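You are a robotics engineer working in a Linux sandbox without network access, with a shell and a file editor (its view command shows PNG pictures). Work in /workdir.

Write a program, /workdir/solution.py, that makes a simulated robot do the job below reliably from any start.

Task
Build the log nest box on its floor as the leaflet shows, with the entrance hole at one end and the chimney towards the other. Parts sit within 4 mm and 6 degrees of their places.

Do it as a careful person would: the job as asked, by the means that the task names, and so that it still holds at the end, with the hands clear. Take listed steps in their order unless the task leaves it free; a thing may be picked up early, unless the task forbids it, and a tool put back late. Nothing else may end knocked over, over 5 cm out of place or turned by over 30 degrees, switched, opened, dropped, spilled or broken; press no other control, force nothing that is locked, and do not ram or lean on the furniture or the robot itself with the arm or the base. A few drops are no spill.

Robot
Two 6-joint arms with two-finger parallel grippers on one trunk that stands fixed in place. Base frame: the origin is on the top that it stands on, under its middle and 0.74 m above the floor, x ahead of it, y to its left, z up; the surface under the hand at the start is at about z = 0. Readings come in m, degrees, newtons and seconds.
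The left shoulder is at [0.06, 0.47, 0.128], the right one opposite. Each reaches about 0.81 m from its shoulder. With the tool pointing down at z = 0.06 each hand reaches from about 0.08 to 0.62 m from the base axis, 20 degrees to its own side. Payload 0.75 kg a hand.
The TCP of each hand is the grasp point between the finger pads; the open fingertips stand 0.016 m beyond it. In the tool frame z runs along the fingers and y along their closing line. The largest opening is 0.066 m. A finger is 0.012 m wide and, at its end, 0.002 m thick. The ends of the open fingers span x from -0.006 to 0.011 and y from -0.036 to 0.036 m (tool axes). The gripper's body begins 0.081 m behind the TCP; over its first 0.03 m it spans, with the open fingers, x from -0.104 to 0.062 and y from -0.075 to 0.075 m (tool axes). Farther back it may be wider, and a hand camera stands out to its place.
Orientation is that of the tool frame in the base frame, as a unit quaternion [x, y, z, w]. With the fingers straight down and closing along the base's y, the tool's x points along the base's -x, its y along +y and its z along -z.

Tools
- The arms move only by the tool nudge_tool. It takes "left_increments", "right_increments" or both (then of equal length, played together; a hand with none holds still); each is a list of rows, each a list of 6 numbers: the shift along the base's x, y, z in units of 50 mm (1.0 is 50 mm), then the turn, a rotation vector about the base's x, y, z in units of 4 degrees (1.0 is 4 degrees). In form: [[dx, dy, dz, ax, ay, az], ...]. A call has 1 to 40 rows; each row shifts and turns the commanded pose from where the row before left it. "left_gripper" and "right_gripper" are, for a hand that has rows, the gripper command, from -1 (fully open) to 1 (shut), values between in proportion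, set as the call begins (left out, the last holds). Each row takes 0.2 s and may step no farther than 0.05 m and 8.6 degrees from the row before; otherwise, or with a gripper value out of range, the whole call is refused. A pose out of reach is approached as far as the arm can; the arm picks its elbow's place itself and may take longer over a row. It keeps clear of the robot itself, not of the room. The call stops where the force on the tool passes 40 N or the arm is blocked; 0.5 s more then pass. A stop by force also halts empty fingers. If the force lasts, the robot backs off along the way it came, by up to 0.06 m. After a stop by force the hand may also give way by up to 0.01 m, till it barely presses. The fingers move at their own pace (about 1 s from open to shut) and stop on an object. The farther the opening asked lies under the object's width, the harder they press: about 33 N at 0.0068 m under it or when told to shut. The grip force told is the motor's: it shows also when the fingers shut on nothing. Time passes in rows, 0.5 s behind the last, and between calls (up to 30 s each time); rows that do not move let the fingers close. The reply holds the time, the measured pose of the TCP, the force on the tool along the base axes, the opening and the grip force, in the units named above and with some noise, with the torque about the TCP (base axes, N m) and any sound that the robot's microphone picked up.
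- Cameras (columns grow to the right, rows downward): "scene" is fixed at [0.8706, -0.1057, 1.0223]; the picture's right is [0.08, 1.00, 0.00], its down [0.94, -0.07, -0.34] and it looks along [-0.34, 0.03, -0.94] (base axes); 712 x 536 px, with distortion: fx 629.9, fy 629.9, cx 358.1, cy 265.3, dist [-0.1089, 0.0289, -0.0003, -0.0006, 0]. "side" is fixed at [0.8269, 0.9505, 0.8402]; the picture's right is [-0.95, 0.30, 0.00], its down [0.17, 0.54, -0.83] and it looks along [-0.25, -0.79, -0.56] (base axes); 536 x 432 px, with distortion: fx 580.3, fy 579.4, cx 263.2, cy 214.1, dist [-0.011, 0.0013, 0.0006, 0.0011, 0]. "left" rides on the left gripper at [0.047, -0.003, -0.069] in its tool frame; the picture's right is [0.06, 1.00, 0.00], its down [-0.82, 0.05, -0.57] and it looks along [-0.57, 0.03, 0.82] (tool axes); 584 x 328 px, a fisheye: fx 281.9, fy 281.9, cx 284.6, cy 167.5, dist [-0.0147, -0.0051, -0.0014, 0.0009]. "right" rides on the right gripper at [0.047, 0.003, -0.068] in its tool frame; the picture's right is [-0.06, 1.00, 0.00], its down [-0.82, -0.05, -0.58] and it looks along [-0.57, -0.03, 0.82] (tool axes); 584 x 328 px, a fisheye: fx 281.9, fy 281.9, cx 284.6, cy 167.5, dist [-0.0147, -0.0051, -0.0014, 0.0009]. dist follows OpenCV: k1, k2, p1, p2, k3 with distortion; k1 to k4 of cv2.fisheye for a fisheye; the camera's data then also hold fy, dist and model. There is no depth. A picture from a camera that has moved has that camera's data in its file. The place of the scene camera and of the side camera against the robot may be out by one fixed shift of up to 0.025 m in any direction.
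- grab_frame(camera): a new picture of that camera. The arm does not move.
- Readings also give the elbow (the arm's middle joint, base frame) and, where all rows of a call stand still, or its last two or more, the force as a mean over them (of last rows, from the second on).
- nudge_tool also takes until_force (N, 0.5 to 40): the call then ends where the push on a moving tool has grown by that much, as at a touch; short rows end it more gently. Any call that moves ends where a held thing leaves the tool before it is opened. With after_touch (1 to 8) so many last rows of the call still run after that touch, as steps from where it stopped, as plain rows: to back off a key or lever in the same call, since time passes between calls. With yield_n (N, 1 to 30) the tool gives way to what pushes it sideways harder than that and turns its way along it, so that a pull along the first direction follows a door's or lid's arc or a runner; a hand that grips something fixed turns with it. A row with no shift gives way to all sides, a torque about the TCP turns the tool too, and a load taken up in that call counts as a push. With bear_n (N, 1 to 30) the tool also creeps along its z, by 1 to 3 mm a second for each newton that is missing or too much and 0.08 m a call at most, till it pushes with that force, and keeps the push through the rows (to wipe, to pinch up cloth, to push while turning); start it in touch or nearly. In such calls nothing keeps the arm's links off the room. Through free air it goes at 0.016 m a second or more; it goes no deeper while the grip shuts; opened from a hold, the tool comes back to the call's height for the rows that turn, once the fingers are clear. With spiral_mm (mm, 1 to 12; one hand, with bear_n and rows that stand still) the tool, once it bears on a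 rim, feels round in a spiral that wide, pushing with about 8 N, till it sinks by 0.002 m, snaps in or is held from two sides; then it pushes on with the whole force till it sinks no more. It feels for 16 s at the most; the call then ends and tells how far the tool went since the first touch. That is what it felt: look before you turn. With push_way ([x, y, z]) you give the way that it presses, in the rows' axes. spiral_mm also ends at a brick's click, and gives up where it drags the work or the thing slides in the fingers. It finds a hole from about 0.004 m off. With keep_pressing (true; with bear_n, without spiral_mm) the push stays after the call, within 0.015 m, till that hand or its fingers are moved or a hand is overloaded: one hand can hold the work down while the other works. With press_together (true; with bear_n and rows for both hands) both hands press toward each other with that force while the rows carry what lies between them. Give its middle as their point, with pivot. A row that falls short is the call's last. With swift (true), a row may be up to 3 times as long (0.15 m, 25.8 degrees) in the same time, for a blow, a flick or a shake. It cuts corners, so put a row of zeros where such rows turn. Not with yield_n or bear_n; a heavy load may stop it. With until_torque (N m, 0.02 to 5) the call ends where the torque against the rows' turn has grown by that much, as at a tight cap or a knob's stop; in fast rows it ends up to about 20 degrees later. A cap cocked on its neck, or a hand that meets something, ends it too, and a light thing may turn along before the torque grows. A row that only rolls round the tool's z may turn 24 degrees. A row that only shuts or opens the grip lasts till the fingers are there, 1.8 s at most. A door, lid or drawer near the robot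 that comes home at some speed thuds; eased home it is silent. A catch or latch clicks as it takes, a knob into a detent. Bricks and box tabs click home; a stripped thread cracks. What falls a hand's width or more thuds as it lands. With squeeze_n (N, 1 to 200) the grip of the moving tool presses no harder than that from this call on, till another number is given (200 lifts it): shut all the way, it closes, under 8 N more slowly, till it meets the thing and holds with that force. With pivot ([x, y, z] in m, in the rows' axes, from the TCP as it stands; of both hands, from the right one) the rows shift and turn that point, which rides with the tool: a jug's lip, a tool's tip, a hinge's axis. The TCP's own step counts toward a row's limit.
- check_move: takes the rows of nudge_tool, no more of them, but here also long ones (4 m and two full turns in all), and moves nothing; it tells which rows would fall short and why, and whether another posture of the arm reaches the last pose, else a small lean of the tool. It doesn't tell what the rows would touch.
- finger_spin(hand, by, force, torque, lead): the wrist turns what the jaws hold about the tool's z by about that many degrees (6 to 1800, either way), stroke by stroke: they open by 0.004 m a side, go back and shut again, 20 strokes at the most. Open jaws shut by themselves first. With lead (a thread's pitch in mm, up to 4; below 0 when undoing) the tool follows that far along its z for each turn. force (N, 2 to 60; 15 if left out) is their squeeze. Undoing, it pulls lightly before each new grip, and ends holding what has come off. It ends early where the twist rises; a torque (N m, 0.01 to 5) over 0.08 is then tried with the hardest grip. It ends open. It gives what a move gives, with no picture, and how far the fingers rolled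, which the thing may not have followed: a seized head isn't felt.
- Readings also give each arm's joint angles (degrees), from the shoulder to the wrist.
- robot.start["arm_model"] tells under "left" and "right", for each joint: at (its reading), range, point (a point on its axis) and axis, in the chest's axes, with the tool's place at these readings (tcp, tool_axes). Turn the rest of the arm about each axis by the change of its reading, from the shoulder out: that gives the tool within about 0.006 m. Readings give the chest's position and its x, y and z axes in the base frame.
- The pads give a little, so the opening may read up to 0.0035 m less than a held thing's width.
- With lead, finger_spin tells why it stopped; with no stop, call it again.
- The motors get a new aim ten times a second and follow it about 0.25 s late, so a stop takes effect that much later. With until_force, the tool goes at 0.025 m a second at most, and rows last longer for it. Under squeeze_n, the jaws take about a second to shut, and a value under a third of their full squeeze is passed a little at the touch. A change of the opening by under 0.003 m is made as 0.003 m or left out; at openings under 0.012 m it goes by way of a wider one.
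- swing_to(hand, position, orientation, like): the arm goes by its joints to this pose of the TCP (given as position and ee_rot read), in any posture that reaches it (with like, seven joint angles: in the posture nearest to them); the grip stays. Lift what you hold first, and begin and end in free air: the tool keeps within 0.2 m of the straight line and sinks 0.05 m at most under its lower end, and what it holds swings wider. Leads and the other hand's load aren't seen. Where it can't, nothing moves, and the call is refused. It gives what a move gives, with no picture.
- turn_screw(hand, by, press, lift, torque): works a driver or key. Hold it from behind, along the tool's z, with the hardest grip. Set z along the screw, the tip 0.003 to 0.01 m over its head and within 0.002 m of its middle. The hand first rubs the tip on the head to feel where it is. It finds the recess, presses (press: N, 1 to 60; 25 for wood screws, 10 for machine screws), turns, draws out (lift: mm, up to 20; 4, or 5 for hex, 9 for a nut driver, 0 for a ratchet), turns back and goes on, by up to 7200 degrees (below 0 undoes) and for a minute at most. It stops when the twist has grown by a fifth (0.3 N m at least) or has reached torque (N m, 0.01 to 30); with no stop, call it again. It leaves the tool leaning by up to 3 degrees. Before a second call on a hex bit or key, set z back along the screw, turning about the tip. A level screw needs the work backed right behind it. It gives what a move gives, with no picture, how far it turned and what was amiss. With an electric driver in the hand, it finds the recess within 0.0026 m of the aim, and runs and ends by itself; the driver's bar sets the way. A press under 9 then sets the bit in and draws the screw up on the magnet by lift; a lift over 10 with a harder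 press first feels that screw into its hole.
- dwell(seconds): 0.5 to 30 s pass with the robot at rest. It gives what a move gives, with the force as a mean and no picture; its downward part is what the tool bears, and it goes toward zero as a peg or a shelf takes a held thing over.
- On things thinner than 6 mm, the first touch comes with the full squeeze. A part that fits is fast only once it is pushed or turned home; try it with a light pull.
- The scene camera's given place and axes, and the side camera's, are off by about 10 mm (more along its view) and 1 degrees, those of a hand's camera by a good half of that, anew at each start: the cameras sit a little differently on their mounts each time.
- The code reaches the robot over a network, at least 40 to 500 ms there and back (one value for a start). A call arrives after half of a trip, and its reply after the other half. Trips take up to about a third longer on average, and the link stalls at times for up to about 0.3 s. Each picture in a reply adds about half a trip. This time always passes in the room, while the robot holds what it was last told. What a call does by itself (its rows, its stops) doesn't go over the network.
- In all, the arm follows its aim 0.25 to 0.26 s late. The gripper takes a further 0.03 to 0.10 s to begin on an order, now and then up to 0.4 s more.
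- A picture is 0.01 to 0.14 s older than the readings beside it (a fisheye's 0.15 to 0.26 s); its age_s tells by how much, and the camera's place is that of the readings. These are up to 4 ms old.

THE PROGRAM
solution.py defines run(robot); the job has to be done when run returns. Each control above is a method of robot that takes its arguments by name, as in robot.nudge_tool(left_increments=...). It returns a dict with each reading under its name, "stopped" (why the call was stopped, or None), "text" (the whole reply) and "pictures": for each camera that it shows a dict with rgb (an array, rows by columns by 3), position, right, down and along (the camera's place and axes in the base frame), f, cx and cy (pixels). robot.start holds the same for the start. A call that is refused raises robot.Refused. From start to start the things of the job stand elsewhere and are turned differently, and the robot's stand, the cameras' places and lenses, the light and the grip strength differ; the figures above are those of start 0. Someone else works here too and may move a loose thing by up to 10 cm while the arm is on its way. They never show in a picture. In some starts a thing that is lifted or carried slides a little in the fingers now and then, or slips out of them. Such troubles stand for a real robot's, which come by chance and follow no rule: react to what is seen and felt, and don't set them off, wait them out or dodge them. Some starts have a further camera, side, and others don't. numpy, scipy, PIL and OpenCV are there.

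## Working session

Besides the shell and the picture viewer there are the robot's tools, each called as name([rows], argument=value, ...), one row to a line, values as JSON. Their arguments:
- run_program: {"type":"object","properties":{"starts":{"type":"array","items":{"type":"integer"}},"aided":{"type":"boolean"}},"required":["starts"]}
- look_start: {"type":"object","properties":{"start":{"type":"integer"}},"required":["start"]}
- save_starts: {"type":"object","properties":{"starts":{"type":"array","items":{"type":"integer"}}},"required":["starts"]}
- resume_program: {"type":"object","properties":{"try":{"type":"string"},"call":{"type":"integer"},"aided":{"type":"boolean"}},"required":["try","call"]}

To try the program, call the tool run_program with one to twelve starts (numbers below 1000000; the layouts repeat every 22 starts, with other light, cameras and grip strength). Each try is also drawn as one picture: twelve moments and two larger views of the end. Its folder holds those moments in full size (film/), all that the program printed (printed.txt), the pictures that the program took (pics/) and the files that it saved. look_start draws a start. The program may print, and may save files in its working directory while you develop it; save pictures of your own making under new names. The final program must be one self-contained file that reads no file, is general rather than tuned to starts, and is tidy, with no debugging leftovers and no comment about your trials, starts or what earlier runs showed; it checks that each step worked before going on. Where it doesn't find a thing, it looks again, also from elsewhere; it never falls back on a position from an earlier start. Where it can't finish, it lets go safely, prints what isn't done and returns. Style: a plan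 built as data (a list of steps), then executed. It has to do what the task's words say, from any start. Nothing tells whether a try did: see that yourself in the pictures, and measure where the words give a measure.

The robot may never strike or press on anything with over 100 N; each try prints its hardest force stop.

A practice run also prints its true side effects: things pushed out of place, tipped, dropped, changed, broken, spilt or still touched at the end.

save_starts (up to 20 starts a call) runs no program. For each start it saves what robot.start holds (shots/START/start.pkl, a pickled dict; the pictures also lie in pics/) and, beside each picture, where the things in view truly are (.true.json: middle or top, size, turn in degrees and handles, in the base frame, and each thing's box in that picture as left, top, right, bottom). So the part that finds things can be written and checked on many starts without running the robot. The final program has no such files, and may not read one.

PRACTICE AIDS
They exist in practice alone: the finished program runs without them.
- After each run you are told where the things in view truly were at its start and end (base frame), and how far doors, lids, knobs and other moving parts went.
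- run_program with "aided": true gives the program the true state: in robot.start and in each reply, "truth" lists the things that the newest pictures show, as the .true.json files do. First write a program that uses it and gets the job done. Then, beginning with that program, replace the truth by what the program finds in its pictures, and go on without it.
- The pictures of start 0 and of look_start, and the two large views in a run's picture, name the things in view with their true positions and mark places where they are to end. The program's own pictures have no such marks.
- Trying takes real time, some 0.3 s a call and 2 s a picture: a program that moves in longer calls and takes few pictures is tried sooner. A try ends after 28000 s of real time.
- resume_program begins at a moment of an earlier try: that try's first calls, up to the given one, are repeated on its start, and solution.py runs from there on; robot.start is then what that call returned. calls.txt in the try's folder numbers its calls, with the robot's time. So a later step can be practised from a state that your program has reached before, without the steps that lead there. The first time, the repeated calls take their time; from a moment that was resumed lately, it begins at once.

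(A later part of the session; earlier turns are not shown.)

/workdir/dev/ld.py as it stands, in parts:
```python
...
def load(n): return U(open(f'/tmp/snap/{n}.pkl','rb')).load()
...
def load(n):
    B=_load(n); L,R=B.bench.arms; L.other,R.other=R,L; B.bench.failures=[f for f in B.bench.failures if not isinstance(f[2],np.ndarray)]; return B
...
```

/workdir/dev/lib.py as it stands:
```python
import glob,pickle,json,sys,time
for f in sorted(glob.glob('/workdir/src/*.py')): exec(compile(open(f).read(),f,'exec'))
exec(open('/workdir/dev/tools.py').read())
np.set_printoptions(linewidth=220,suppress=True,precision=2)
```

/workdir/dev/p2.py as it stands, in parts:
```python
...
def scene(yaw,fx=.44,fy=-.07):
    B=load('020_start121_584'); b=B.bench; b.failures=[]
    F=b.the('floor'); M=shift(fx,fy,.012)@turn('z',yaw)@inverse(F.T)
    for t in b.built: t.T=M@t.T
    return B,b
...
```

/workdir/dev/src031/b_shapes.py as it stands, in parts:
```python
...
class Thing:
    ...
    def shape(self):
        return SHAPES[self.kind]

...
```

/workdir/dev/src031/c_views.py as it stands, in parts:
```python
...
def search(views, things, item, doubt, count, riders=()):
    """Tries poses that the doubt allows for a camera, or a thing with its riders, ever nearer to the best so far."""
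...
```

run_program(starts=[166,167,168,169,170,171,172,173,174,175,176], aided=false)

```text
start 166: the program ran to its end; ended at 1297 s after 673 calls; force stops 0; side effects: none; picture: runs/031_start166/film.png
truly, at the start (base frame, m): nest box floor middle [0.44, -0.07, 0.027], turned 90.0 degrees; notched log middle [0.572, -0.215, 0.024], turned -180.0 degrees; notched log middle [0.572, -0.268, 0.024], turned -180.0 degrees; notched log middle [0.581, -0.314, 0.024], turned -174.0 degrees; notched log middle [0.572, -0.374, 0.024], turned -180.0 degrees; notched log middle [0.543, -0.419, 0.024], turned 0.0 degrees; notched log middle [0.572, -0.48, 0.024], turned -180.0 degrees; notched log middle [0.455, -0.295, 0.024], turned 90.0 degrees; notched log middle [0.403, -0.295, 0.024], turned 90.0 degrees; notched log middle [0.639, -0.099, 0.024], turned 85.0 degrees; notched log middle [0.585, -0.07, 0.024], turned 90.0 degrees; notched log middle [0.64, 0.13, 0.024], turned 90.0 degrees; notched log middle [0.43, 0.067, 0.024], turned -180.0 degrees; entrance gable middle [0.585, 0.13, 0.05], turned 90.0 degrees; plain gable middle [0.351, -0.4, 0.05], turned 100.0 degrees; ridge pole middle [0.43, 0.122, 0.02], turned 90.0 degrees
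truly, at the end (base frame, m): nest box floor middle [0.44, -0.07, 0.027], turned 90.0 degrees; notched log middle [0.44, -0.125, 0.054], turned 180.0 degrees; notched log middle [0.44, -0.126, 0.078], turned 179.0 degrees; notched log middle [0.442, -0.014, 0.078], turned 179.0 degrees; notched log middle [0.497, -0.071, 0.09], turned -90.0 degrees; notched log middle [0.385, -0.07, 0.09], turned 90.0 degrees; notched log middle [0.441, -0.126, 0.101], turned 179.0 degrees; notched log middle [0.497, -0.07, 0.066], turned 90.0 degrees; notched log middle [0.385, -0.069, 0.066], turned 90.0 degrees; notched log middle [0.441, -0.013, 0.054], turned 0.0 degrees; notched log middle [0.384, -0.069, 0.042], turned 90.0 degrees; notched log middle [0.442, -0.014, 0.101], turned 179.0 degrees; notched log middle [0.496, -0.07, 0.042], turned 90.0 degrees; entrance gable middle [0.497, -0.07, 0.14], turned 90.0 degrees; plain gable middle [0.385, -0.07, 0.14], turned 90.0 degrees; ridge pole middle [0.439, -0.07, 0.169], turned -90.0 degrees
The nest box is built. No part is seen more than 2.9 mm beside its place.

start 167: the program ran to its end; ended at 942 s after 627 calls; force stops 0; side effects: none; picture: runs/031_start167/film.png
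truly, at the start (base frame, m): nest box floor middle [0.44, -0.07, 0.027], turned 90.0 degrees; notched log middle [0.572, -0.215, 0.024], turned -180.0 degrees; notched log middle [0.572, -0.268, 0.024], turned -180.0 degrees; notched log middle [0.572, -0.321, 0.024], turned -180.0 degrees; notched log middle [0.572, -0.374, 0.024], turned -180.0 degrees; notched log middle [0.572, -0.427, 0.024], turned -180.0 degrees; notched log middle [0.572, -0.48, 0.024], turned -180.0 degrees; notched log middle [0.455, -0.295, 0.024], turned 90.0 degrees; notched log middle [0.403, -0.295, 0.024], turned 90.0 degrees; notched log middle [0.64, -0.07, 0.024], turned 90.0 degrees; notched log middle [0.585, -0.07, 0.024], turned 90.0 degrees; notched log middle [0.64, 0.13, 0.024], turned 90.0 degrees; notched log middle [0.43, 0.067, 0.024], turned -180.0 degrees; entrance gable middle [0.585, 0.13, 0.05], turned 90.0 degrees; plain gable middle [0.35, -0.295, 0.05], turned 90.0 degrees; ridge pole middle [0.43, 0.122, 0.02], turned 90.0 degrees
truly, at the end (base frame, m): nest box floor middle [0.44, -0.07, 0.027], turned 90.0 degrees; notched log middle [0.441, -0.126, 0.054], turned 180.0 degrees; notched log middle [0.442, -0.125, 0.078], turned 180.0 degrees; notched log middle [0.442, -0.013, 0.078], turned -180.0 degrees; notched log middle [0.498, -0.069, 0.09], turned -90.0 degrees; notched log middle [0.386, -0.069, 0.09], turned -90.0 degrees; notched log middle [0.442, -0.126, 0.101], turned 180.0 degrees; notched log middle [0.498, -0.069, 0.066], turned 90.0 degrees; notched log middle [0.386, -0.069, 0.066], turned 90.0 degrees; notched log middle [0.441, -0.014, 0.054], turned -180.0 degrees; notched log middle [0.385, -0.07, 0.042], turned 90.0 degrees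; notched log middle [0.441, -0.014, 0.101], turned 180.0 degrees; notched log middle [0.496, -0.07, 0.042], turned 90.0 degrees; entrance gable middle [0.498, -0.07, 0.14], turned 90.0 degrees; plain gable middle [0.385, -0.07, 0.14], turned 90.0 degrees; ridge pole middle [0.443, -0.07, 0.169], turned -90.0 degrees
Stage 9: the ridge pole is not where it was.
Stage 9: the ridge pole is not where it was.
The nest box is built. No part is seen more than 1.6 mm beside its place.

start 168: the program ran to its end; ended at 1051 s after 650 calls; force stops 0; side effects: none; picture: runs/031_start168/film.png
truly, at the start (base frame, m): nest box floor middle [0.439, -0.072, 0.027], turned 91.0 degrees; notched log middle [0.574, -0.215, 0.024], turned -179.0 degrees; notched log middle [0.575, -0.268, 0.024], turned -179.0 degrees; notched log middle [0.576, -0.321, 0.024], turned -179.0 degrees; notched log middle [0.577, -0.374, 0.024], turned -179.0 degrees; notched log middle [0.577, -0.427, 0.024], turned -179.0 degrees; notched log middle [0.578, -0.48, 0.024], turned -179.0 degrees; notched log middle [0.458, -0.297, 0.024], turned 91.0 degrees; notched log middle [0.406, -0.298, 0.024], turned 91.0 degrees; notched log middle [0.639, -0.069, 0.024], turned 91.0 degrees; notched log middle [0.584, -0.07, 0.024], turned 91.0 degrees; notched log middle [0.636, 0.131, 0.024], turned 91.0 degrees; notched log middle [0.427, 0.065, 0.024], turned -179.0 degrees; entrance gable middle [0.615, 0.324, 0.05], turned -110.0 degrees; plain gable middle [0.353, -0.299, 0.05], turned 91.0 degrees; ridge pole middle [0.426, 0.12, 0.02], turned 91.0 degrees
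truly, at the end (base frame, m): nest box floor middle [0.44, -0.073, 0.027], turned 91.0 degrees; notched log middle [0.441, -0.129, 0.054], turned -179.0 degrees; notched log middle [0.441, -0.13, 0.078], turned -179.0 degrees; notched log middle [0.441, -0.018, 0.078], turned -180.0 degrees; notched log middle [0.385, -0.075, 0.09], turned -90.0 degrees; notched log middle [0.442, -0.131, 0.101], turned -179.0 degrees; notched log middle [0.441, -0.019, 0.101], turned -179.0 degrees; notched log middle [0.497, -0.073, 0.066], turned -90.0 degrees; notched log middle [0.385, -0.074, 0.066], turned 90.0 degrees; notched log middle [0.44, -0.018, 0.054], turned -179.0 degrees; notched log middle [0.384, -0.074, 0.042], turned 91.0 degrees; notched log middle [0.498, -0.074, 0.09], turned 90.0 degrees; notched log middle [0.496, -0.072, 0.042], turned 91.0 degrees; entrance gable middle [0.498, -0.075, 0.14], turned -90.0 degrees; plain gable middle [0.386, -0.076, 0.14], turned 91.0 degrees; ridge pole middle [0.442, -0.076, 0.169], turned -89.0 degrees
Stage 2: the log is not where it was.
The nest box is built. No part is seen more than 3.7 mm beside its place.

start 169: the program ran to its end; ended at 976 s after 603 calls; force stops 0; side effects: none; picture: runs/031_start169/film.png
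truly, at the start (base frame, m): nest box floor middle [0.44, -0.07, 0.027], turned 90.0 degrees; notched log middle [0.572, -0.215, 0.024], turned 180.0 degrees; notched log middle [0.572, -0.268, 0.024], turned 180.0 degrees; notched log middle [0.572, -0.321, 0.024], turned 180.0 degrees; notched log middle [0.572, -0.374, 0.024], turned 180.0 degrees; notched log middle [0.572, -0.427, 0.024], turned 180.0 degrees; notched log middle [0.572, -0.48, 0.024], turned 180.0 degrees; notched log middle [0.455, -0.295, 0.024], turned 90.0 degrees; notched log middle [0.398, -0.274, 0.024], turned -86.0 degrees; notched log middle [0.64, -0.07, 0.024], turned 90.0 degrees; notched log middle [0.585, -0.07, 0.024], turned 90.0 degrees; notched log middle [0.662, 0.127, 0.024], turned 77.0 degrees; notched log middle [0.43, 0.067, 0.024], turned 180.0 degrees; entrance gable middle [0.585, 0.13, 0.05], turned 90.0 degrees; plain gable middle [0.35, -0.295, 0.05], turned 90.0 degrees; ridge pole middle [0.43, 0.122, 0.02], turned 90.0 degrees
truly, at the end (base frame, m): nest box floor middle [0.44, -0.07, 0.027], turned 90.0 degrees; notched log middle [0.441, -0.126, 0.054], turned -180.0 degrees; notched log middle [0.441, -0.126, 0.078], turned -180.0 degrees; notched log middle [0.441, -0.014, 0.078], turned -180.0 degrees; notched log middle [0.384, -0.071, 0.09], turned -90.0 degrees; notched log middle [0.441, -0.126, 0.101], turned -180.0 degrees; notched log middle [0.44, -0.014, 0.101], turned -180.0 degrees; notched log middle [0.385, -0.07, 0.066], turned 90.0 degrees; notched log middle [0.497, -0.069, 0.066], turned 90.0 degrees; notched log middle [0.44, -0.014, 0.054], turned -180.0 degrees; notched log middle [0.385, -0.07, 0.042], turned 90.0 degrees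; notched log middle [0.496, -0.07, 0.09], turned 90.0 degrees; notched log middle [0.497, -0.07, 0.042], turned 90.0 degrees; entrance gable middle [0.497, -0.07, 0.14], turned 90.0 degrees; plain gable middle [0.385, -0.07, 0.14], turned 90.0 degrees; ridge pole middle [0.44, -0.07, 0.169], turned -90.0 degrees
Stage 9: the ridge pole is not where it was.
Stage 9: the ridge pole is not where it was.
The nest box is built. No part is seen more than 1.7 mm beside its place.

start 170: the program ran to its end; ended at 936 s after 593 calls; force stops 0; side effects: none; picture: runs/031_start170/film.png
truly, at the start (base frame, m): nest box floor middle [0.433, -0.118, 0.027], turned 90.0 degrees; notched log middle [0.565, -0.262, 0.024], turned -180.0 degrees; notched log middle [0.565, -0.315, 0.024], turned -180.0 degrees; notched log middle [0.566, -0.368, 0.024], turned -180.0 degrees; notched log middle [0.566, -0.421, 0.024], turned -180.0 degrees; notched log middle [0.566, -0.474, 0.024], turned -180.0 degrees; notched log middle [0.505, -0.528, 0.024], turned -176.0 degrees; notched log middle [0.449, -0.343, 0.024], turned 90.0 degrees; notched log middle [0.397, -0.343, 0.024], turned 90.0 degrees; notched log middle [0.633, -0.117, 0.024], turned 90.0 degrees; notched log middle [0.578, -0.117, 0.024], turned 90.0 degrees; notched log middle [0.632, 0.083, 0.024], turned 90.0 degrees; notched log middle [0.422, 0.019, 0.024], turned -180.0 degrees; entrance gable middle [0.577, 0.083, 0.05], turned 90.0 degrees; plain gable middle [0.338, -0.379, 0.05], turned 87.0 degrees; ridge pole middle [0.422, 0.074, 0.02], turned 90.0 degrees
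truly, at the end (base frame, m): nest box floor middle [0.433, -0.118, 0.027], turned 90.0 degrees; notched log middle [0.433, -0.174, 0.054], turned -180.0 degrees; notched log middle [0.434, -0.174, 0.078], turned -179.0 degrees; notched log middle [0.433, -0.062, 0.078], turned -179.0 degrees; notched log middle [0.489, -0.118, 0.09], turned -89.0 degrees; notched log middle [0.377, -0.119, 0.09], turned -89.0 degrees; notched log middle [0.434, -0.174, 0.101], turned -180.0 degrees; notched log middle [0.489, -0.118, 0.066], turned -90.0 degrees; notched log middle [0.377, -0.118, 0.066], turned 91.0 degrees; notched log middle [0.433, -0.062, 0.054], turned 0.0 degrees; notched log middle [0.377, -0.118, 0.042], turned -90.0 degrees; notched log middle [0.433, -0.062, 0.101], turned -179.0 degrees; notched log middle [0.489, -0.117, 0.042], turned -90.0 degrees; entrance gable middle [0.49, -0.118, 0.14], turned 90.0 degrees; plain gable middle [0.378, -0.119, 0.14], turned 90.0 degrees; ridge pole middle [0.435, -0.119, 0.169], turned 90.0 degrees
The nest box is built. No part is seen more than 1.7 mm beside its place.

start 171: the program ran to its end; ended at 1148 s after 679 calls; force stops 0; side effects: none; picture: runs/031_start171/film.png
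truly, at the start (base frame, m): nest box floor middle [0.437, -0.068, 0.027], turned 91.0 degrees; notched log middle [0.572, -0.211, 0.024], turned -179.0 degrees; notched log middle [0.572, -0.264, 0.024], turned -179.0 degrees; notched log middle [0.573, -0.317, 0.024], turned -179.0 degrees; notched log middle [0.574, -0.37, 0.024], turned -179.0 degrees; notched log middle [0.575, -0.423, 0.024], turned -179.0 degrees; notched log middle [0.576, -0.476, 0.024], turned -179.0 degrees; notched log middle [0.456, -0.293, 0.024], turned 91.0 degrees; notched log middle [0.404, -0.294, 0.024], turned 91.0 degrees; notched log middle [0.637, -0.065, 0.024], turned 91.0 degrees; notched log middle [0.582, -0.066, 0.024], turned 91.0 degrees; notched log middle [0.633, 0.135, 0.024], turned 91.0 degrees; notched log middle [0.424, 0.068, 0.024], turned -179.0 degrees; entrance gable middle [0.578, 0.134, 0.05], turned 91.0 degrees; plain gable middle [0.351, -0.295, 0.05], turned 91.0 degrees; ridge pole middle [0.423, 0.123, 0.02], turned 91.0 degrees
truly, at the end (base frame, m): nest box floor middle [0.437, -0.068, 0.027], turned 91.0 degrees; notched log middle [0.439, -0.124, 0.054], turned -179.0 degrees; notched log middle [0.439, -0.125, 0.078], turned -179.0 degrees; notched log middle [0.436, -0.013, 0.078], turned -179.0 degrees; notched log middle [0.493, -0.068, 0.09], turned -89.0 degrees; notched log middle [0.381, -0.07, 0.09], turned -89.0 degrees; notched log middle [0.438, -0.125, 0.101], turned -179.0 degrees; notched log middle [0.494, -0.067, 0.066], turned -89.0 degrees; notched log middle [0.382, -0.07, 0.066], turned 91.0 degrees; notched log middle [0.436, -0.012, 0.054], turned -179.0 degrees; notched log middle [0.382, -0.069, 0.042],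 turned 91.0 degrees; notched log middle [0.436, -0.013, 0.101], turned -179.0 degrees; notched log middle [0.494, -0.067, 0.042], turned 91.0 degrees; entrance gable middle [0.493, -0.068, 0.14], turned 91.0 degrees; plain gable middle [0.382, -0.07, 0.14], turned 91.0 degrees; ridge pole middle [0.438, -0.069, 0.169], turned -89.0 degrees
Stage 6: the right arm was stopped: stopped in row 7 (right hand): the held thing left the tool; the commanded pose is now the measured one.
The nest box is built. No part is seen more than 2.2 mm beside its place.

start 172: the program ran to its end; ended at 1481 s after 812 calls; force stops 0; side effects: none; picture: runs/031_start172/film.png
truly, at the start (base frame, m): nest box floor middle [0.44, -0.07, 0.027], turned 90.0 degrees; notched log middle [0.572, -0.215, 0.024], turned 180.0 degrees; notched log middle [0.572, -0.268, 0.024], turned 180.0 degrees; notched log middle [0.572, -0.321, 0.024], turned 180.0 degrees; notched log middle [0.572, -0.374, 0.024], turned 180.0 degrees; notched log middle [0.572, -0.427, 0.024], turned 180.0 degrees; notched log middle [0.572, -0.48, 0.024], turned 180.0 degrees; notched log middle [0.455, -0.295, 0.024], turned 90.0 degrees; notched log middle [0.403, -0.295, 0.024], turned 90.0 degrees; notched log middle [0.653, -0.093, 0.024], turned -84.0 degrees; notched log middle [0.585, -0.07, 0.024], turned 90.0 degrees; notched log middle [0.64, 0.13, 0.024], turned 90.0 degrees; notched log middle [0.43, 0.067, 0.024], turned 180.0 degrees; entrance gable middle [0.585, 0.13, 0.05], turned 90.0 degrees; plain gable middle [0.35, -0.295, 0.05], turned 90.0 degrees; ridge pole middle [0.43, 0.122, 0.02], turned 90.0 degrees
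truly, at the end (base frame, m): nest box floor middle [0.44, -0.072, 0.027], turned 90.0 degrees; notched log middle [0.441, -0.129, 0.054], turned -180.0 degrees; notched log middle [0.442, -0.13, 0.078], turned -180.0 degrees; notched log middle [0.441, -0.018, 0.078], turned -180.0 degrees; notched log middle [0.498, -0.074, 0.09], turned -90.0 degrees; notched log middle [0.386, -0.074, 0.09], turned -90.0 degrees; notched log middle [0.441, -0.129, 0.101], turned -180.0 degrees; notched log middle [0.497, -0.073, 0.066], turned 90.0 degrees; notched log middle [0.385, -0.074, 0.066], turned 90.0 degrees; notched log middle [0.44, -0.017, 0.054], turned -180.0 degrees; notched log middle [0.385, -0.073, 0.042], turned 90.0 degrees; notched log middle [0.441, -0.017, 0.101], turned -180.0 degrees; notched log middle [0.497, -0.072, 0.042], turned 90.0 degrees; entrance gable middle [0.497, -0.072, 0.14], turned 90.0 degrees; plain gable middle [0.385, -0.073, 0.14], turned -90.0 degrees; ridge pole middle [0.441, -0.073, 0.169], turned -89.0 degrees
Stage 7: the log is not where it was.
Stage 8: the right arm was stopped: stopped in row 5 (right hand): the held thing left the tool; the commanded pose is now the measured one.
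The nest box is built. No part is seen more than 2.6 mm beside its place.

start 173: the program ran to its end; ended at 1511 s after 733 calls; force stops 0; side effects: none; picture: runs/031_start173/film.png
truly, at the start (base frame, m): nest box floor middle [0.44, -0.07, 0.027], turned 90.0 degrees; notched log middle [0.572, -0.215, 0.024], turned -180.0 degrees; notched log middle [0.608, -0.276, 0.024], turned -4.0 degrees; notched log middle [0.572, -0.321, 0.024], turned -180.0 degrees; notched log middle [0.572, -0.374, 0.024], turned -180.0 degrees; notched log middle [0.548, -0.416, 0.024], turned -5.0 degrees; notched log middle [0.572, -0.48, 0.024], turned -180.0 degrees; notched log middle [0.455, -0.295, 0.024], turned 90.0 degrees; notched log middle [0.403, -0.295, 0.024], turned 90.0 degrees; notched log middle [0.64, -0.07, 0.024], turned 90.0 degrees; notched log middle [0.587, -0.096, 0.024], turned 98.0 degrees; notched log middle [0.64, 0.13, 0.024], turned 90.0 degrees; notched log middle [0.43, 0.067, 0.024], turned -180.0 degrees; entrance gable middle [0.585, 0.13, 0.05], turned 90.0 degrees; plain gable middle [0.345, -0.273, 0.05], turned 76.0 degrees; ridge pole middle [0.43, 0.122, 0.02], turned 90.0 degrees
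truly, at the end (base frame, m): nest box floor middle [0.44, -0.07, 0.027], turned 90.0 degrees; notched log middle [0.441, -0.126, 0.054], turned 0.0 degrees; notched log middle [0.441, -0.125, 0.078], turned 0.0 degrees; notched log middle [0.442, -0.013, 0.078], turned 180.0 degrees; notched log middle [0.385, -0.069, 0.09], turned -90.0 degrees; notched log middle [0.441, -0.126, 0.101], turned 0.0 degrees; notched log middle [0.441, -0.014, 0.101], turned -180.0 degrees; notched log middle [0.497, -0.069, 0.066], turned -90.0 degrees; notched log middle [0.385, -0.069, 0.066], turned 90.0 degrees; notched log middle [0.441, -0.014, 0.054], turned 180.0 degrees; notched log middle [0.385, -0.07, 0.042], turned 90.0 degrees; notched log middle [0.497, -0.069, 0.09], turned 90.0 degrees; notched log middle [0.497, -0.07, 0.042], turned 90.0 degrees; entrance gable middle [0.497, -0.07, 0.14], turned 90.0 degrees; plain gable middle [0.384, -0.07, 0.14], turned 90.0 degrees; ridge pole middle [0.442, -0.07, 0.169], turned -90.0 degrees
Stage 3: the right arm was stopped: stopped in row 7 (right hand): the held thing left the tool; the commanded pose is now the measured one.
Stage 5: the left arm was stopped: stopped in row 5 (left hand): the held thing left the tool; the commanded pose is now the measured one.
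The nest box is built. No part is seen more than 2.1 mm beside its place.

start 174: the program ran to its end; ended at 1305 s after 845 calls; force stops 0; side effects: none; picture: runs/031_start174/film.png
truly, at the start (base frame, m): nest box floor middle [0.44, -0.07, 0.027], turned 90.0 degrees; notched log middle [0.572, -0.215, 0.024], turned 180.0 degrees; notched log middle [0.572, -0.268, 0.024], turned 180.0 degrees; notched log middle [0.572, -0.321, 0.024], turned 180.0 degrees; notched log middle [0.572, -0.374, 0.024], turned 180.0 degrees; notched log middle [0.589, -0.418, 0.024], turned 7.0 degrees; notched log middle [0.572, -0.48, 0.024], turned 180.0 degrees; notched log middle [0.455, -0.295, 0.024], turned 90.0 degrees; notched log middle [0.403, -0.295, 0.024], turned 90.0 degrees; notched log middle [0.64, -0.07, 0.024], turned 90.0 degrees; notched log middle [0.595, -0.098, 0.024], turned -87.0 degrees; notched log middle [0.64, 0.13, 0.024], turned 90.0 degrees; notched log middle [0.43, 0.067, 0.024], turned -180.0 degrees; entrance gable middle [0.555, 0.131, 0.05], turned -93.0 degrees; plain gable middle [0.259, -0.362, 0.011], turned -109.0 degrees; ridge pole middle [0.43, 0.122, 0.02], turned 90.0 degrees
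truly, at the end (base frame, m): nest box floor middle [0.44, -0.069, 0.027], turned 90.0 degrees; notched log middle [0.44, -0.126, 0.054], turned 180.0 degrees; notched log middle [0.44, -0.126, 0.078], turned 180.0 degrees; notched log middle [0.44, -0.014, 0.078], turned 180.0 degrees; notched log middle [0.496, -0.07, 0.09], turned -90.0 degrees; notched log middle [0.384, -0.07, 0.09], turned 90.0 degrees; notched log middle [0.44, -0.126, 0.101], turned -180.0 degrees; notched log middle [0.496, -0.07, 0.066], turned -90.0 degrees; notched log middle [0.384, -0.069, 0.066], turned 90.0 degrees; notched log middle [0.441, -0.013, 0.054], turned 0.0 degrees; notched log middle [0.385, -0.069, 0.042], turned 90.0 degrees; notched log middle [0.44, -0.014, 0.101], turned 0.0 degrees; notched log middle [0.497, -0.069, 0.042], turned -90.0 degrees; entrance gable middle [0.496, -0.069, 0.14], turned -90.0 degrees; plain gable middle [0.385, -0.069, 0.14], turned 90.0 degrees; ridge pole middle [0.441, -0.069, 0.169], turned -90.0 degrees
Stage 5: the left arm was stopped: stopped in row 7 (left hand): the held thing left the tool; the commanded pose is now the measured one.
Stage 5: the log is not where it was.
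The nest box is built. No part is seen more than 1.4 mm beside its place.

start 175: the program ran to its end; ended at 1069 s after 722 calls; force stops 0; side effects: none; picture: runs/031_start175/film.png
truly, at the start (base frame, m): nest box floor middle [0.44, -0.07, 0.027], turned 90.0 degrees; notched log middle [0.572, -0.215, 0.024], turned 180.0 degrees; notched log middle [0.572, -0.268, 0.024], turned 180.0 degrees; notched log middle [0.572, -0.321, 0.024], turned 180.0 degrees; notched log middle [0.572, -0.374, 0.024], turned 180.0 degrees; notched log middle [0.572, -0.427, 0.024], turned 180.0 degrees; notched log middle [0.572, -0.48, 0.024], turned 180.0 degrees; notched log middle [0.455, -0.295, 0.024], turned 90.0 degrees; notched log middle [0.403, -0.295, 0.024], turned 90.0 degrees; notched log middle [0.64, -0.07, 0.024], turned 90.0 degrees; notched log middle [0.585, -0.07, 0.024], turned 90.0 degrees; notched log middle [0.64, 0.13, 0.024], turned 90.0 degrees; notched log middle [0.43, 0.067, 0.024], turned 180.0 degrees; entrance gable middle [0.585, 0.13, 0.05], turned 90.0 degrees; plain gable middle [0.35, -0.295, 0.05], turned 90.0 degrees; ridge pole middle [0.43, 0.122, 0.02], turned 90.0 degrees
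truly, at the end (base frame, m): nest box floor middle [0.44, -0.07, 0.027], turned 90.0 degrees; notched log middle [0.441, -0.126, 0.054], turned 180.0 degrees; notched log middle [0.441, -0.126, 0.078], turned -180.0 degrees; notched log middle [0.442, -0.014, 0.078], turned -180.0 degrees; notched log middle [0.497, -0.07, 0.09], turned -90.0 degrees; notched log middle [0.385, -0.07, 0.09], turned -90.0 degrees; notched log middle [0.441, -0.126, 0.101], turned 180.0 degrees; notched log middle [0.498, -0.07, 0.066], turned -90.0 degrees; notched log middle [0.385, -0.07, 0.066], turned 90.0 degrees; notched log middle [0.441, -0.014, 0.054], turned 0.0 degrees; notched log middle [0.385, -0.07, 0.042], turned 90.0 degrees; notched log middle [0.441, -0.014, 0.101], turned -180.0 degrees; notched log middle [0.497, -0.07, 0.042], turned 90.0 degrees; entrance gable middle [0.496, -0.07, 0.14], turned 90.0 degrees; plain gable middle [0.384, -0.069, 0.14], turned 90.0 degrees; ridge pole middle [0.441, -0.07, 0.169], turned -90.0 degrees
The nest box is built. No part is seen more than 1.8 mm beside its place.

start 176: the program ran to its end; ended at 950 s after 640 calls; force stops 0; side effects: none; picture: runs/031_start176/film.png
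truly, at the start (base frame, m): nest box floor middle [0.44, -0.07, 0.027], turned 90.0 degrees; notched log middle [0.572, -0.215, 0.024], turned 180.0 degrees; notched log middle [0.572, -0.268, 0.024], turned 180.0 degrees; notched log middle [0.572, -0.321, 0.024], turned 180.0 degrees; notched log middle [0.572, -0.374, 0.024], turned 180.0 degrees; notched log middle [0.527, -0.429, 0.024], turned -177.0 degrees; notched log middle [0.572, -0.48, 0.024], turned 180.0 degrees; notched log middle [0.455, -0.295, 0.024], turned 90.0 degrees; notched log middle [0.403, -0.295, 0.024], turned 90.0 degrees; notched log middle [0.64, -0.07, 0.024], turned 90.0 degrees; notched log middle [0.585, -0.07, 0.024], turned 90.0 degrees; notched log middle [0.64, 0.13, 0.024], turned 90.0 degrees; notched log middle [0.43, 0.067, 0.024], turned 180.0 degrees; entrance gable middle [0.585, 0.13, 0.05], turned 90.0 degrees; plain gable middle [0.343, -0.354, 0.05], turned 84.0 degrees; ridge pole middle [0.43, 0.122, 0.02], turned 90.0 degrees
truly, at the end (base frame, m): nest box floor middle [0.44, -0.07, 0.027], turned 90.0 degrees; notched log middle [0.441, -0.125, 0.054], turned 180.0 degrees; notched log middle [0.441, -0.125, 0.078], turned 180.0 degrees; notched log middle [0.441, -0.013, 0.078], turned 0.0 degrees; notched log middle [0.497, -0.07, 0.09], turned -90.0 degrees; notched log middle [0.385, -0.069, 0.09], turned -90.0 degrees; notched log middle [0.44, -0.125, 0.101], turned 179.0 degrees; notched log middle [0.497, -0.07, 0.066], turned -90.0 degrees; notched log middle [0.385, -0.069, 0.066], turned -90.0 degrees; notched log middle [0.441, -0.013, 0.054], turned 180.0 degrees; notched log middle [0.385, -0.069, 0.042], turned 90.0 degrees; notched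 log middle [0.441, -0.013, 0.101], turned 179.0 degrees; notched log middle [0.497, -0.07, 0.042], turned 90.0 degrees; entrance gable middle [0.497, -0.07, 0.14], turned 89.0 degrees; plain gable middle [0.384, -0.069, 0.14], turned 89.0 degrees; ridge pole middle [0.441, -0.069, 0.169], turned -91.0 degrees
The nest box is built. No part is seen more than 2.2 mm beside its place.
```

```bash
cd /workdir; ls runs/031_start168 runs/031_start168/film | head -40; ls runs/031_start168/pics | wc -l; cat dev/ends.py; python3 dev/ends.py runs/031_*
```

```text
runs/031_start168:
calls.txt
film
film.png
pics
printed.txt
solution.py

runs/031_start168/film:
00_0s.png
01_394s.png
02_519s.png
03_639s.png
04_699s.png
05_774s.png
06_866s.png
07_886s.png
08_964s.png
09_1013s.png
10_1029s.png
11_1051s.png
732
import sys,glob,cv2,json,numpy as np,re
ims=[]
for d in sys.argv[1:]:
    P=sorted(glob.glob(d+'/pics/*.png'),key=lambda p:int(re.search(r'pics/(\d+)',p).group(1)))
    sc=[p for p in P if 'scene' in p][-1]; im=cv2.imread(sc); j=json.load(open(sc[:-4]+'.json'))
    v=np.array([.44,-.07,.12])-np.array(j['position']); z=v@j['along']; u=j['cx']+j['f']*(v@j['right'])/z; w=j['cy']+j['f']*(v@j['down'])/z
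    r=int(j['f']*.17/z); c=cv2.getRectSubPix(im,(2*r,2*r),(float(u),float(w))); c=cv2.resize(c,(300,300),interpolation=cv2.INTER_CUBIC)
    cv2.putText(c,d.split('start')[-1],(4,20),0,.7,(0,255,255),2); ims.append(c)
while len(ims)%4: ims.append(ims[0]*0)
cv2.imwrite('v/a.png',np.vstack([np.hstack(ims[i:i+4]) for i in range(0,len(ims),4)]))
```

View /workdir/v/a.png

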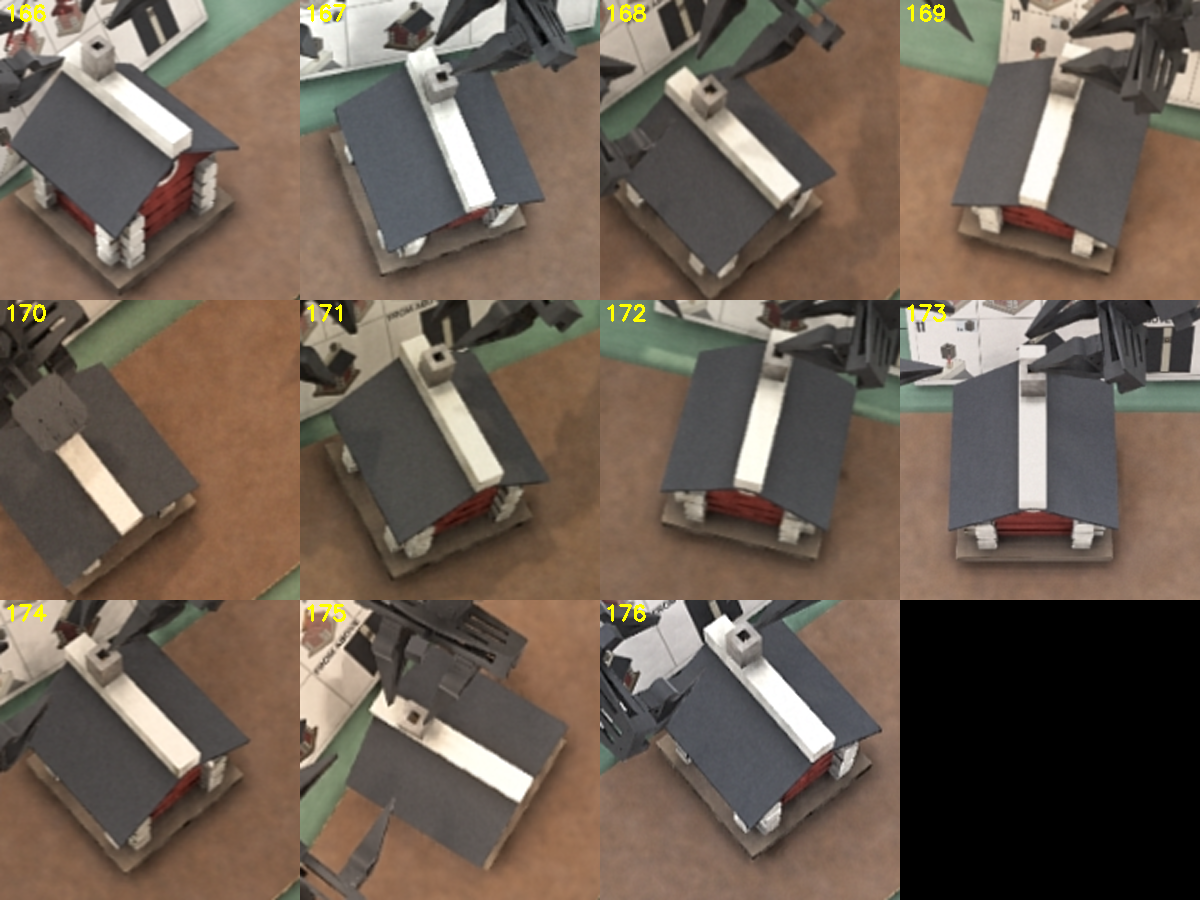

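View /workdir/runs/031_start168/film.png

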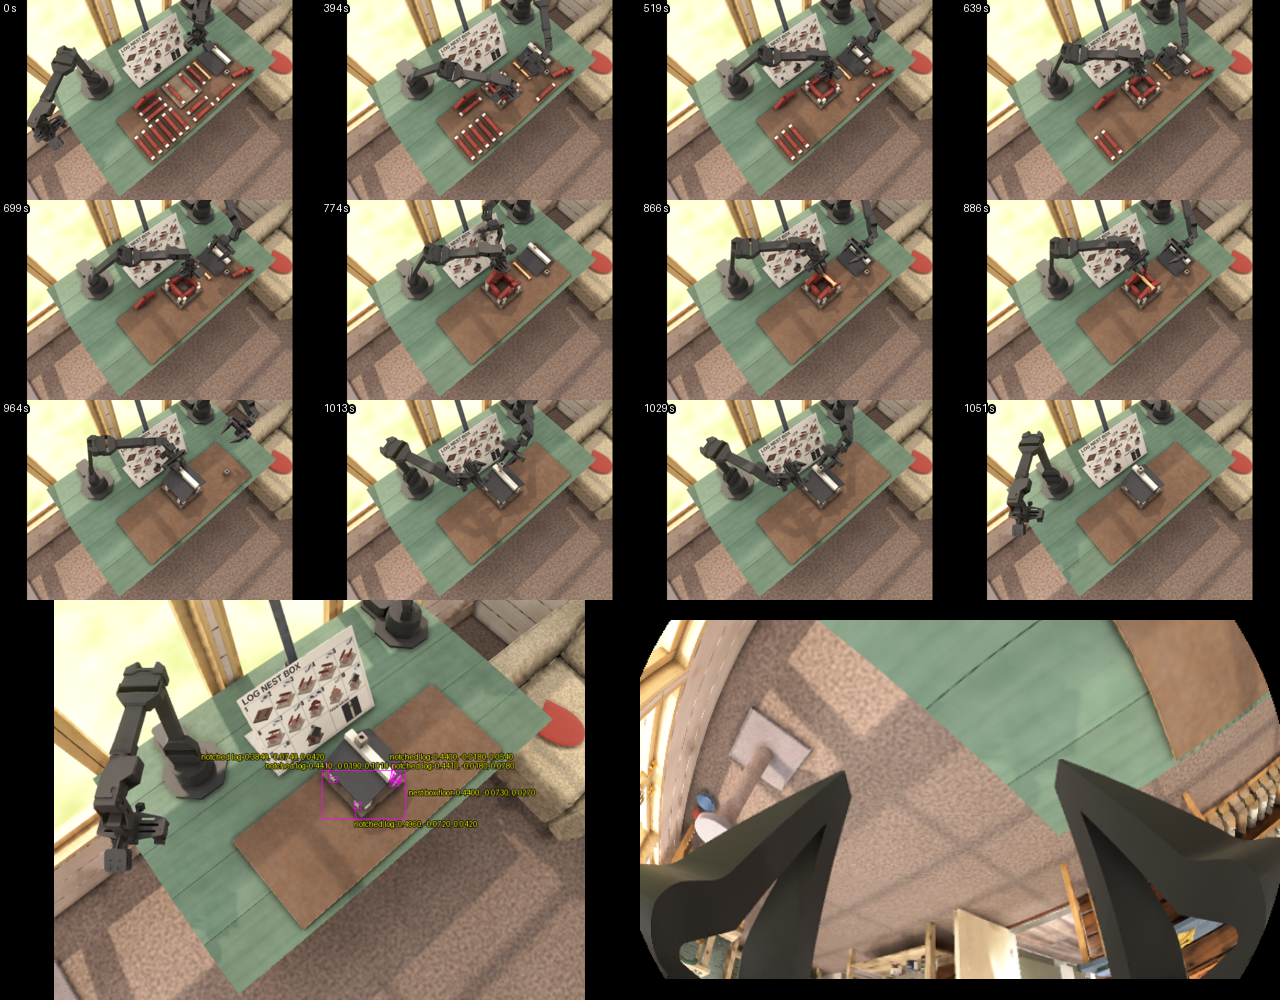

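```bash
cd /workdir; cat > dev/last.py <<'E'
import sys,glob,cv2,json,numpy as np,re
ims=[]
for d in sys.argv[1:]:
    P=sorted(glob.glob(d+'/pics/*scene.png'),key=lambda p:int(re.search(r'pics/(\d+)',p).group(1)))
    j=json.load(open(P[-1][:-4]+'.json')); h0,w0=cv2.imread(P[-1]).shape[:2]
    im=cv2.imread(sorted(glob.glob(d+'/film/*.png'))[-1]); s=im.shape[1]/w0
    v=np.array([.44,-.08,.12])-np.array(j['position']); z=v@j['along']; u=j['cx']+j['f']*(v@j['right'])/z; w=j['cy']+j['f']*(v@j['down'])/z
    r=int(s*j['f']*.19/z); c=cv2.getRectSubPix(im,(2*r,2*r),(float(u*s),float(w*s))); c=cv2.resize(c,(300,300),interpolation=cv2.INTER_CUBIC)
    cv2.putText(c,d.split('start')[-1],(4,20),0,.7,(0,255,255),2); ims.append(c)
while len(ims)%4: ims.append(ims[0]*0)
cv2.imwrite('v/a.png',np.vstack([np.hstack(ims[i:i+4]) for i in range(0,len(ims),4)]))
E
python3 dev/last.py runs/031_*; cat runs/031_start168/printed.txt; ls runs/031_start168/pics | tail -5; tail -3 runs/031_start168/calls.txt | cut -c1-200; ls runs/*.txt runs/031_start168/*.json 2>/dev/null
```

```text
Stage 2: the log is not where it was.
The nest box is built. No part is seen more than 3.7 mm beside its place.
674_right.png
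675_scene.json
675_scene.png
676_scene.json
676_scene.png
648 1040.0 s grab_frame
649 1046.4 s nudge_tool
650 1051.2 s nudge_tool
```

View /workdir/v/a.png

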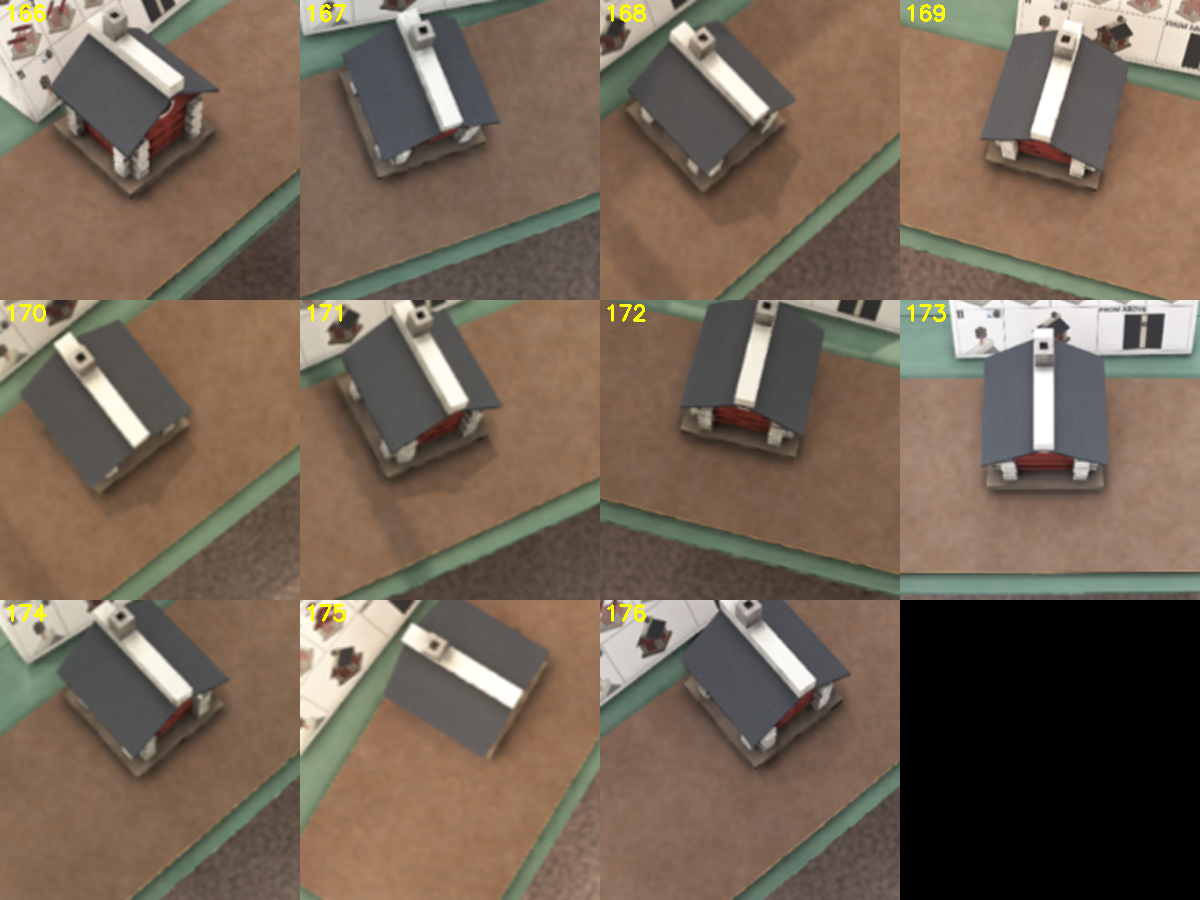

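```bash
cd /workdir; for d in runs/0{19,2[0-7],31}_*; do echo "$(grep -ho 'more than [0-9.]* mm' $d/printed.txt | cut -d' ' -f3) ${d#runs/}"; done | sort -n | awk '{printf "%s:%s  ", $1, $2} END {print ""}'; cat dev/replay.py | head -60; cat dev/rp.py | head -30
```

```text
0.5:025_start163  0.5:026_start163  0.7:025_start156  0.9:026_start156  1.2:021_start133  1.2:023_start153  1.4:020_start113  1.4:020_start119  1.4:021_start138  1.4:031_start174  1.5:022_start122  1.5:024_start164  1.6:019_start104  1.6:019_start105  1.6:024_start155  1.6:024_start159  1.6:031_start167  1.7:019_start101  1.7:020_start118  1.7:021_start139  1.7:022_start128  1.7:023_start146  1.7:023_start154  1.7:024_start156  1.7:024_start165  1.7:031_start169  1.7:031_start170  1.8:021_start140  1.8:023_start150  1.8:031_start175  1.9:020_start116  1.9:022_start132  2.0:019_start103  2.0:021_start135  2.0:021_start136  2.0:024_start160  2.1:020_start114  2.1:022_start126  2.1:022_start129  2.1:031_start173  2.2:021_start141  2.2:023_start145  2.2:023_start147  2.2:024_start163  2.2:031_start171  2.2:031_start176  2.3:019_start110  2.3:021_start137  2.3:024_start158  2.4:021_start142  2.4:022_start123  2.4:022_start124  2.5:019_start107  2.5:020_start112  2.5:022_start125  2.5:022_start127  2.6:020_start111  2.6:023_start144  2.6:023_start149  2.6:024_start161  2.6:031_start172  2.7:019_start102  2.7:021_start143  2.7:023_start148  2.7:024_start157  2.8:022_start130  2.8:023_start151  2.9:019_start100  2.9:019_start109  2.9:020_start120  2.9:022_start131  2.9:023_start152  2.9:031_start166  3.1:019_start106  3.2:020_start115  3.3:027_start162  3.4:019_start108  3.4:020_start121  3.7:031_start168  3.9:021_start134  020_start117:  024_start162:  026_start164:  
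exec(open('/workdir/dev/lib.py').read())
class End(BaseException): pass
class Replay:
    class Refused(Exception): pass
    def __init__(s,d,stop=1e9):
        s.d=d; s.start,s.tape=pickle.load(open(d+'/tape.pkl','rb')); s.n=0; s.stop=stop; s.files=sorted((f for f in glob.glob(d+'/pics/*.png') if '/000_' not in f),key=lambda f:int(f.split('/')[-1].split('_')[0])); s.k=0
    def __getattr__(s,name):
        def call(**k):
            if s.n>=min(len(s.tape),s.stop): raise End()
            n,k0,r=s.tape[s.n]; s.n+=1
            if n!=name or k.get('camera')!=k0.get('camera'): raise End(f'diverged at {s.n}: {n} {name}')
            r=dict(r)
            if r.get('pictures'): r['pictures']={c:{**p,'rgb':cv2.imread(s.files[s.k])[...,::-1]} for c,p in r['pictures'].items()}; s.k+=1
            return r
        return call
# replay a tape through the built solution.py (with the debug wrapper) until it diverges
exec(open('/workdir/dev/replay.py').read())
import os, shutil
d=os.path.abspath(sys.argv[1]); shutil.rmtree('/tmp/rp',ignore_errors=True); os.makedirs('/tmp/rp'); os.chdir('/tmp/rp')
g={}; exec(compile(open('/workdir/solution.py').read(),'solution.py','exec'),g)
try: g['run'](Replay(d,*map(int,sys.argv[2:])))
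except End as e: print('end',e)
```

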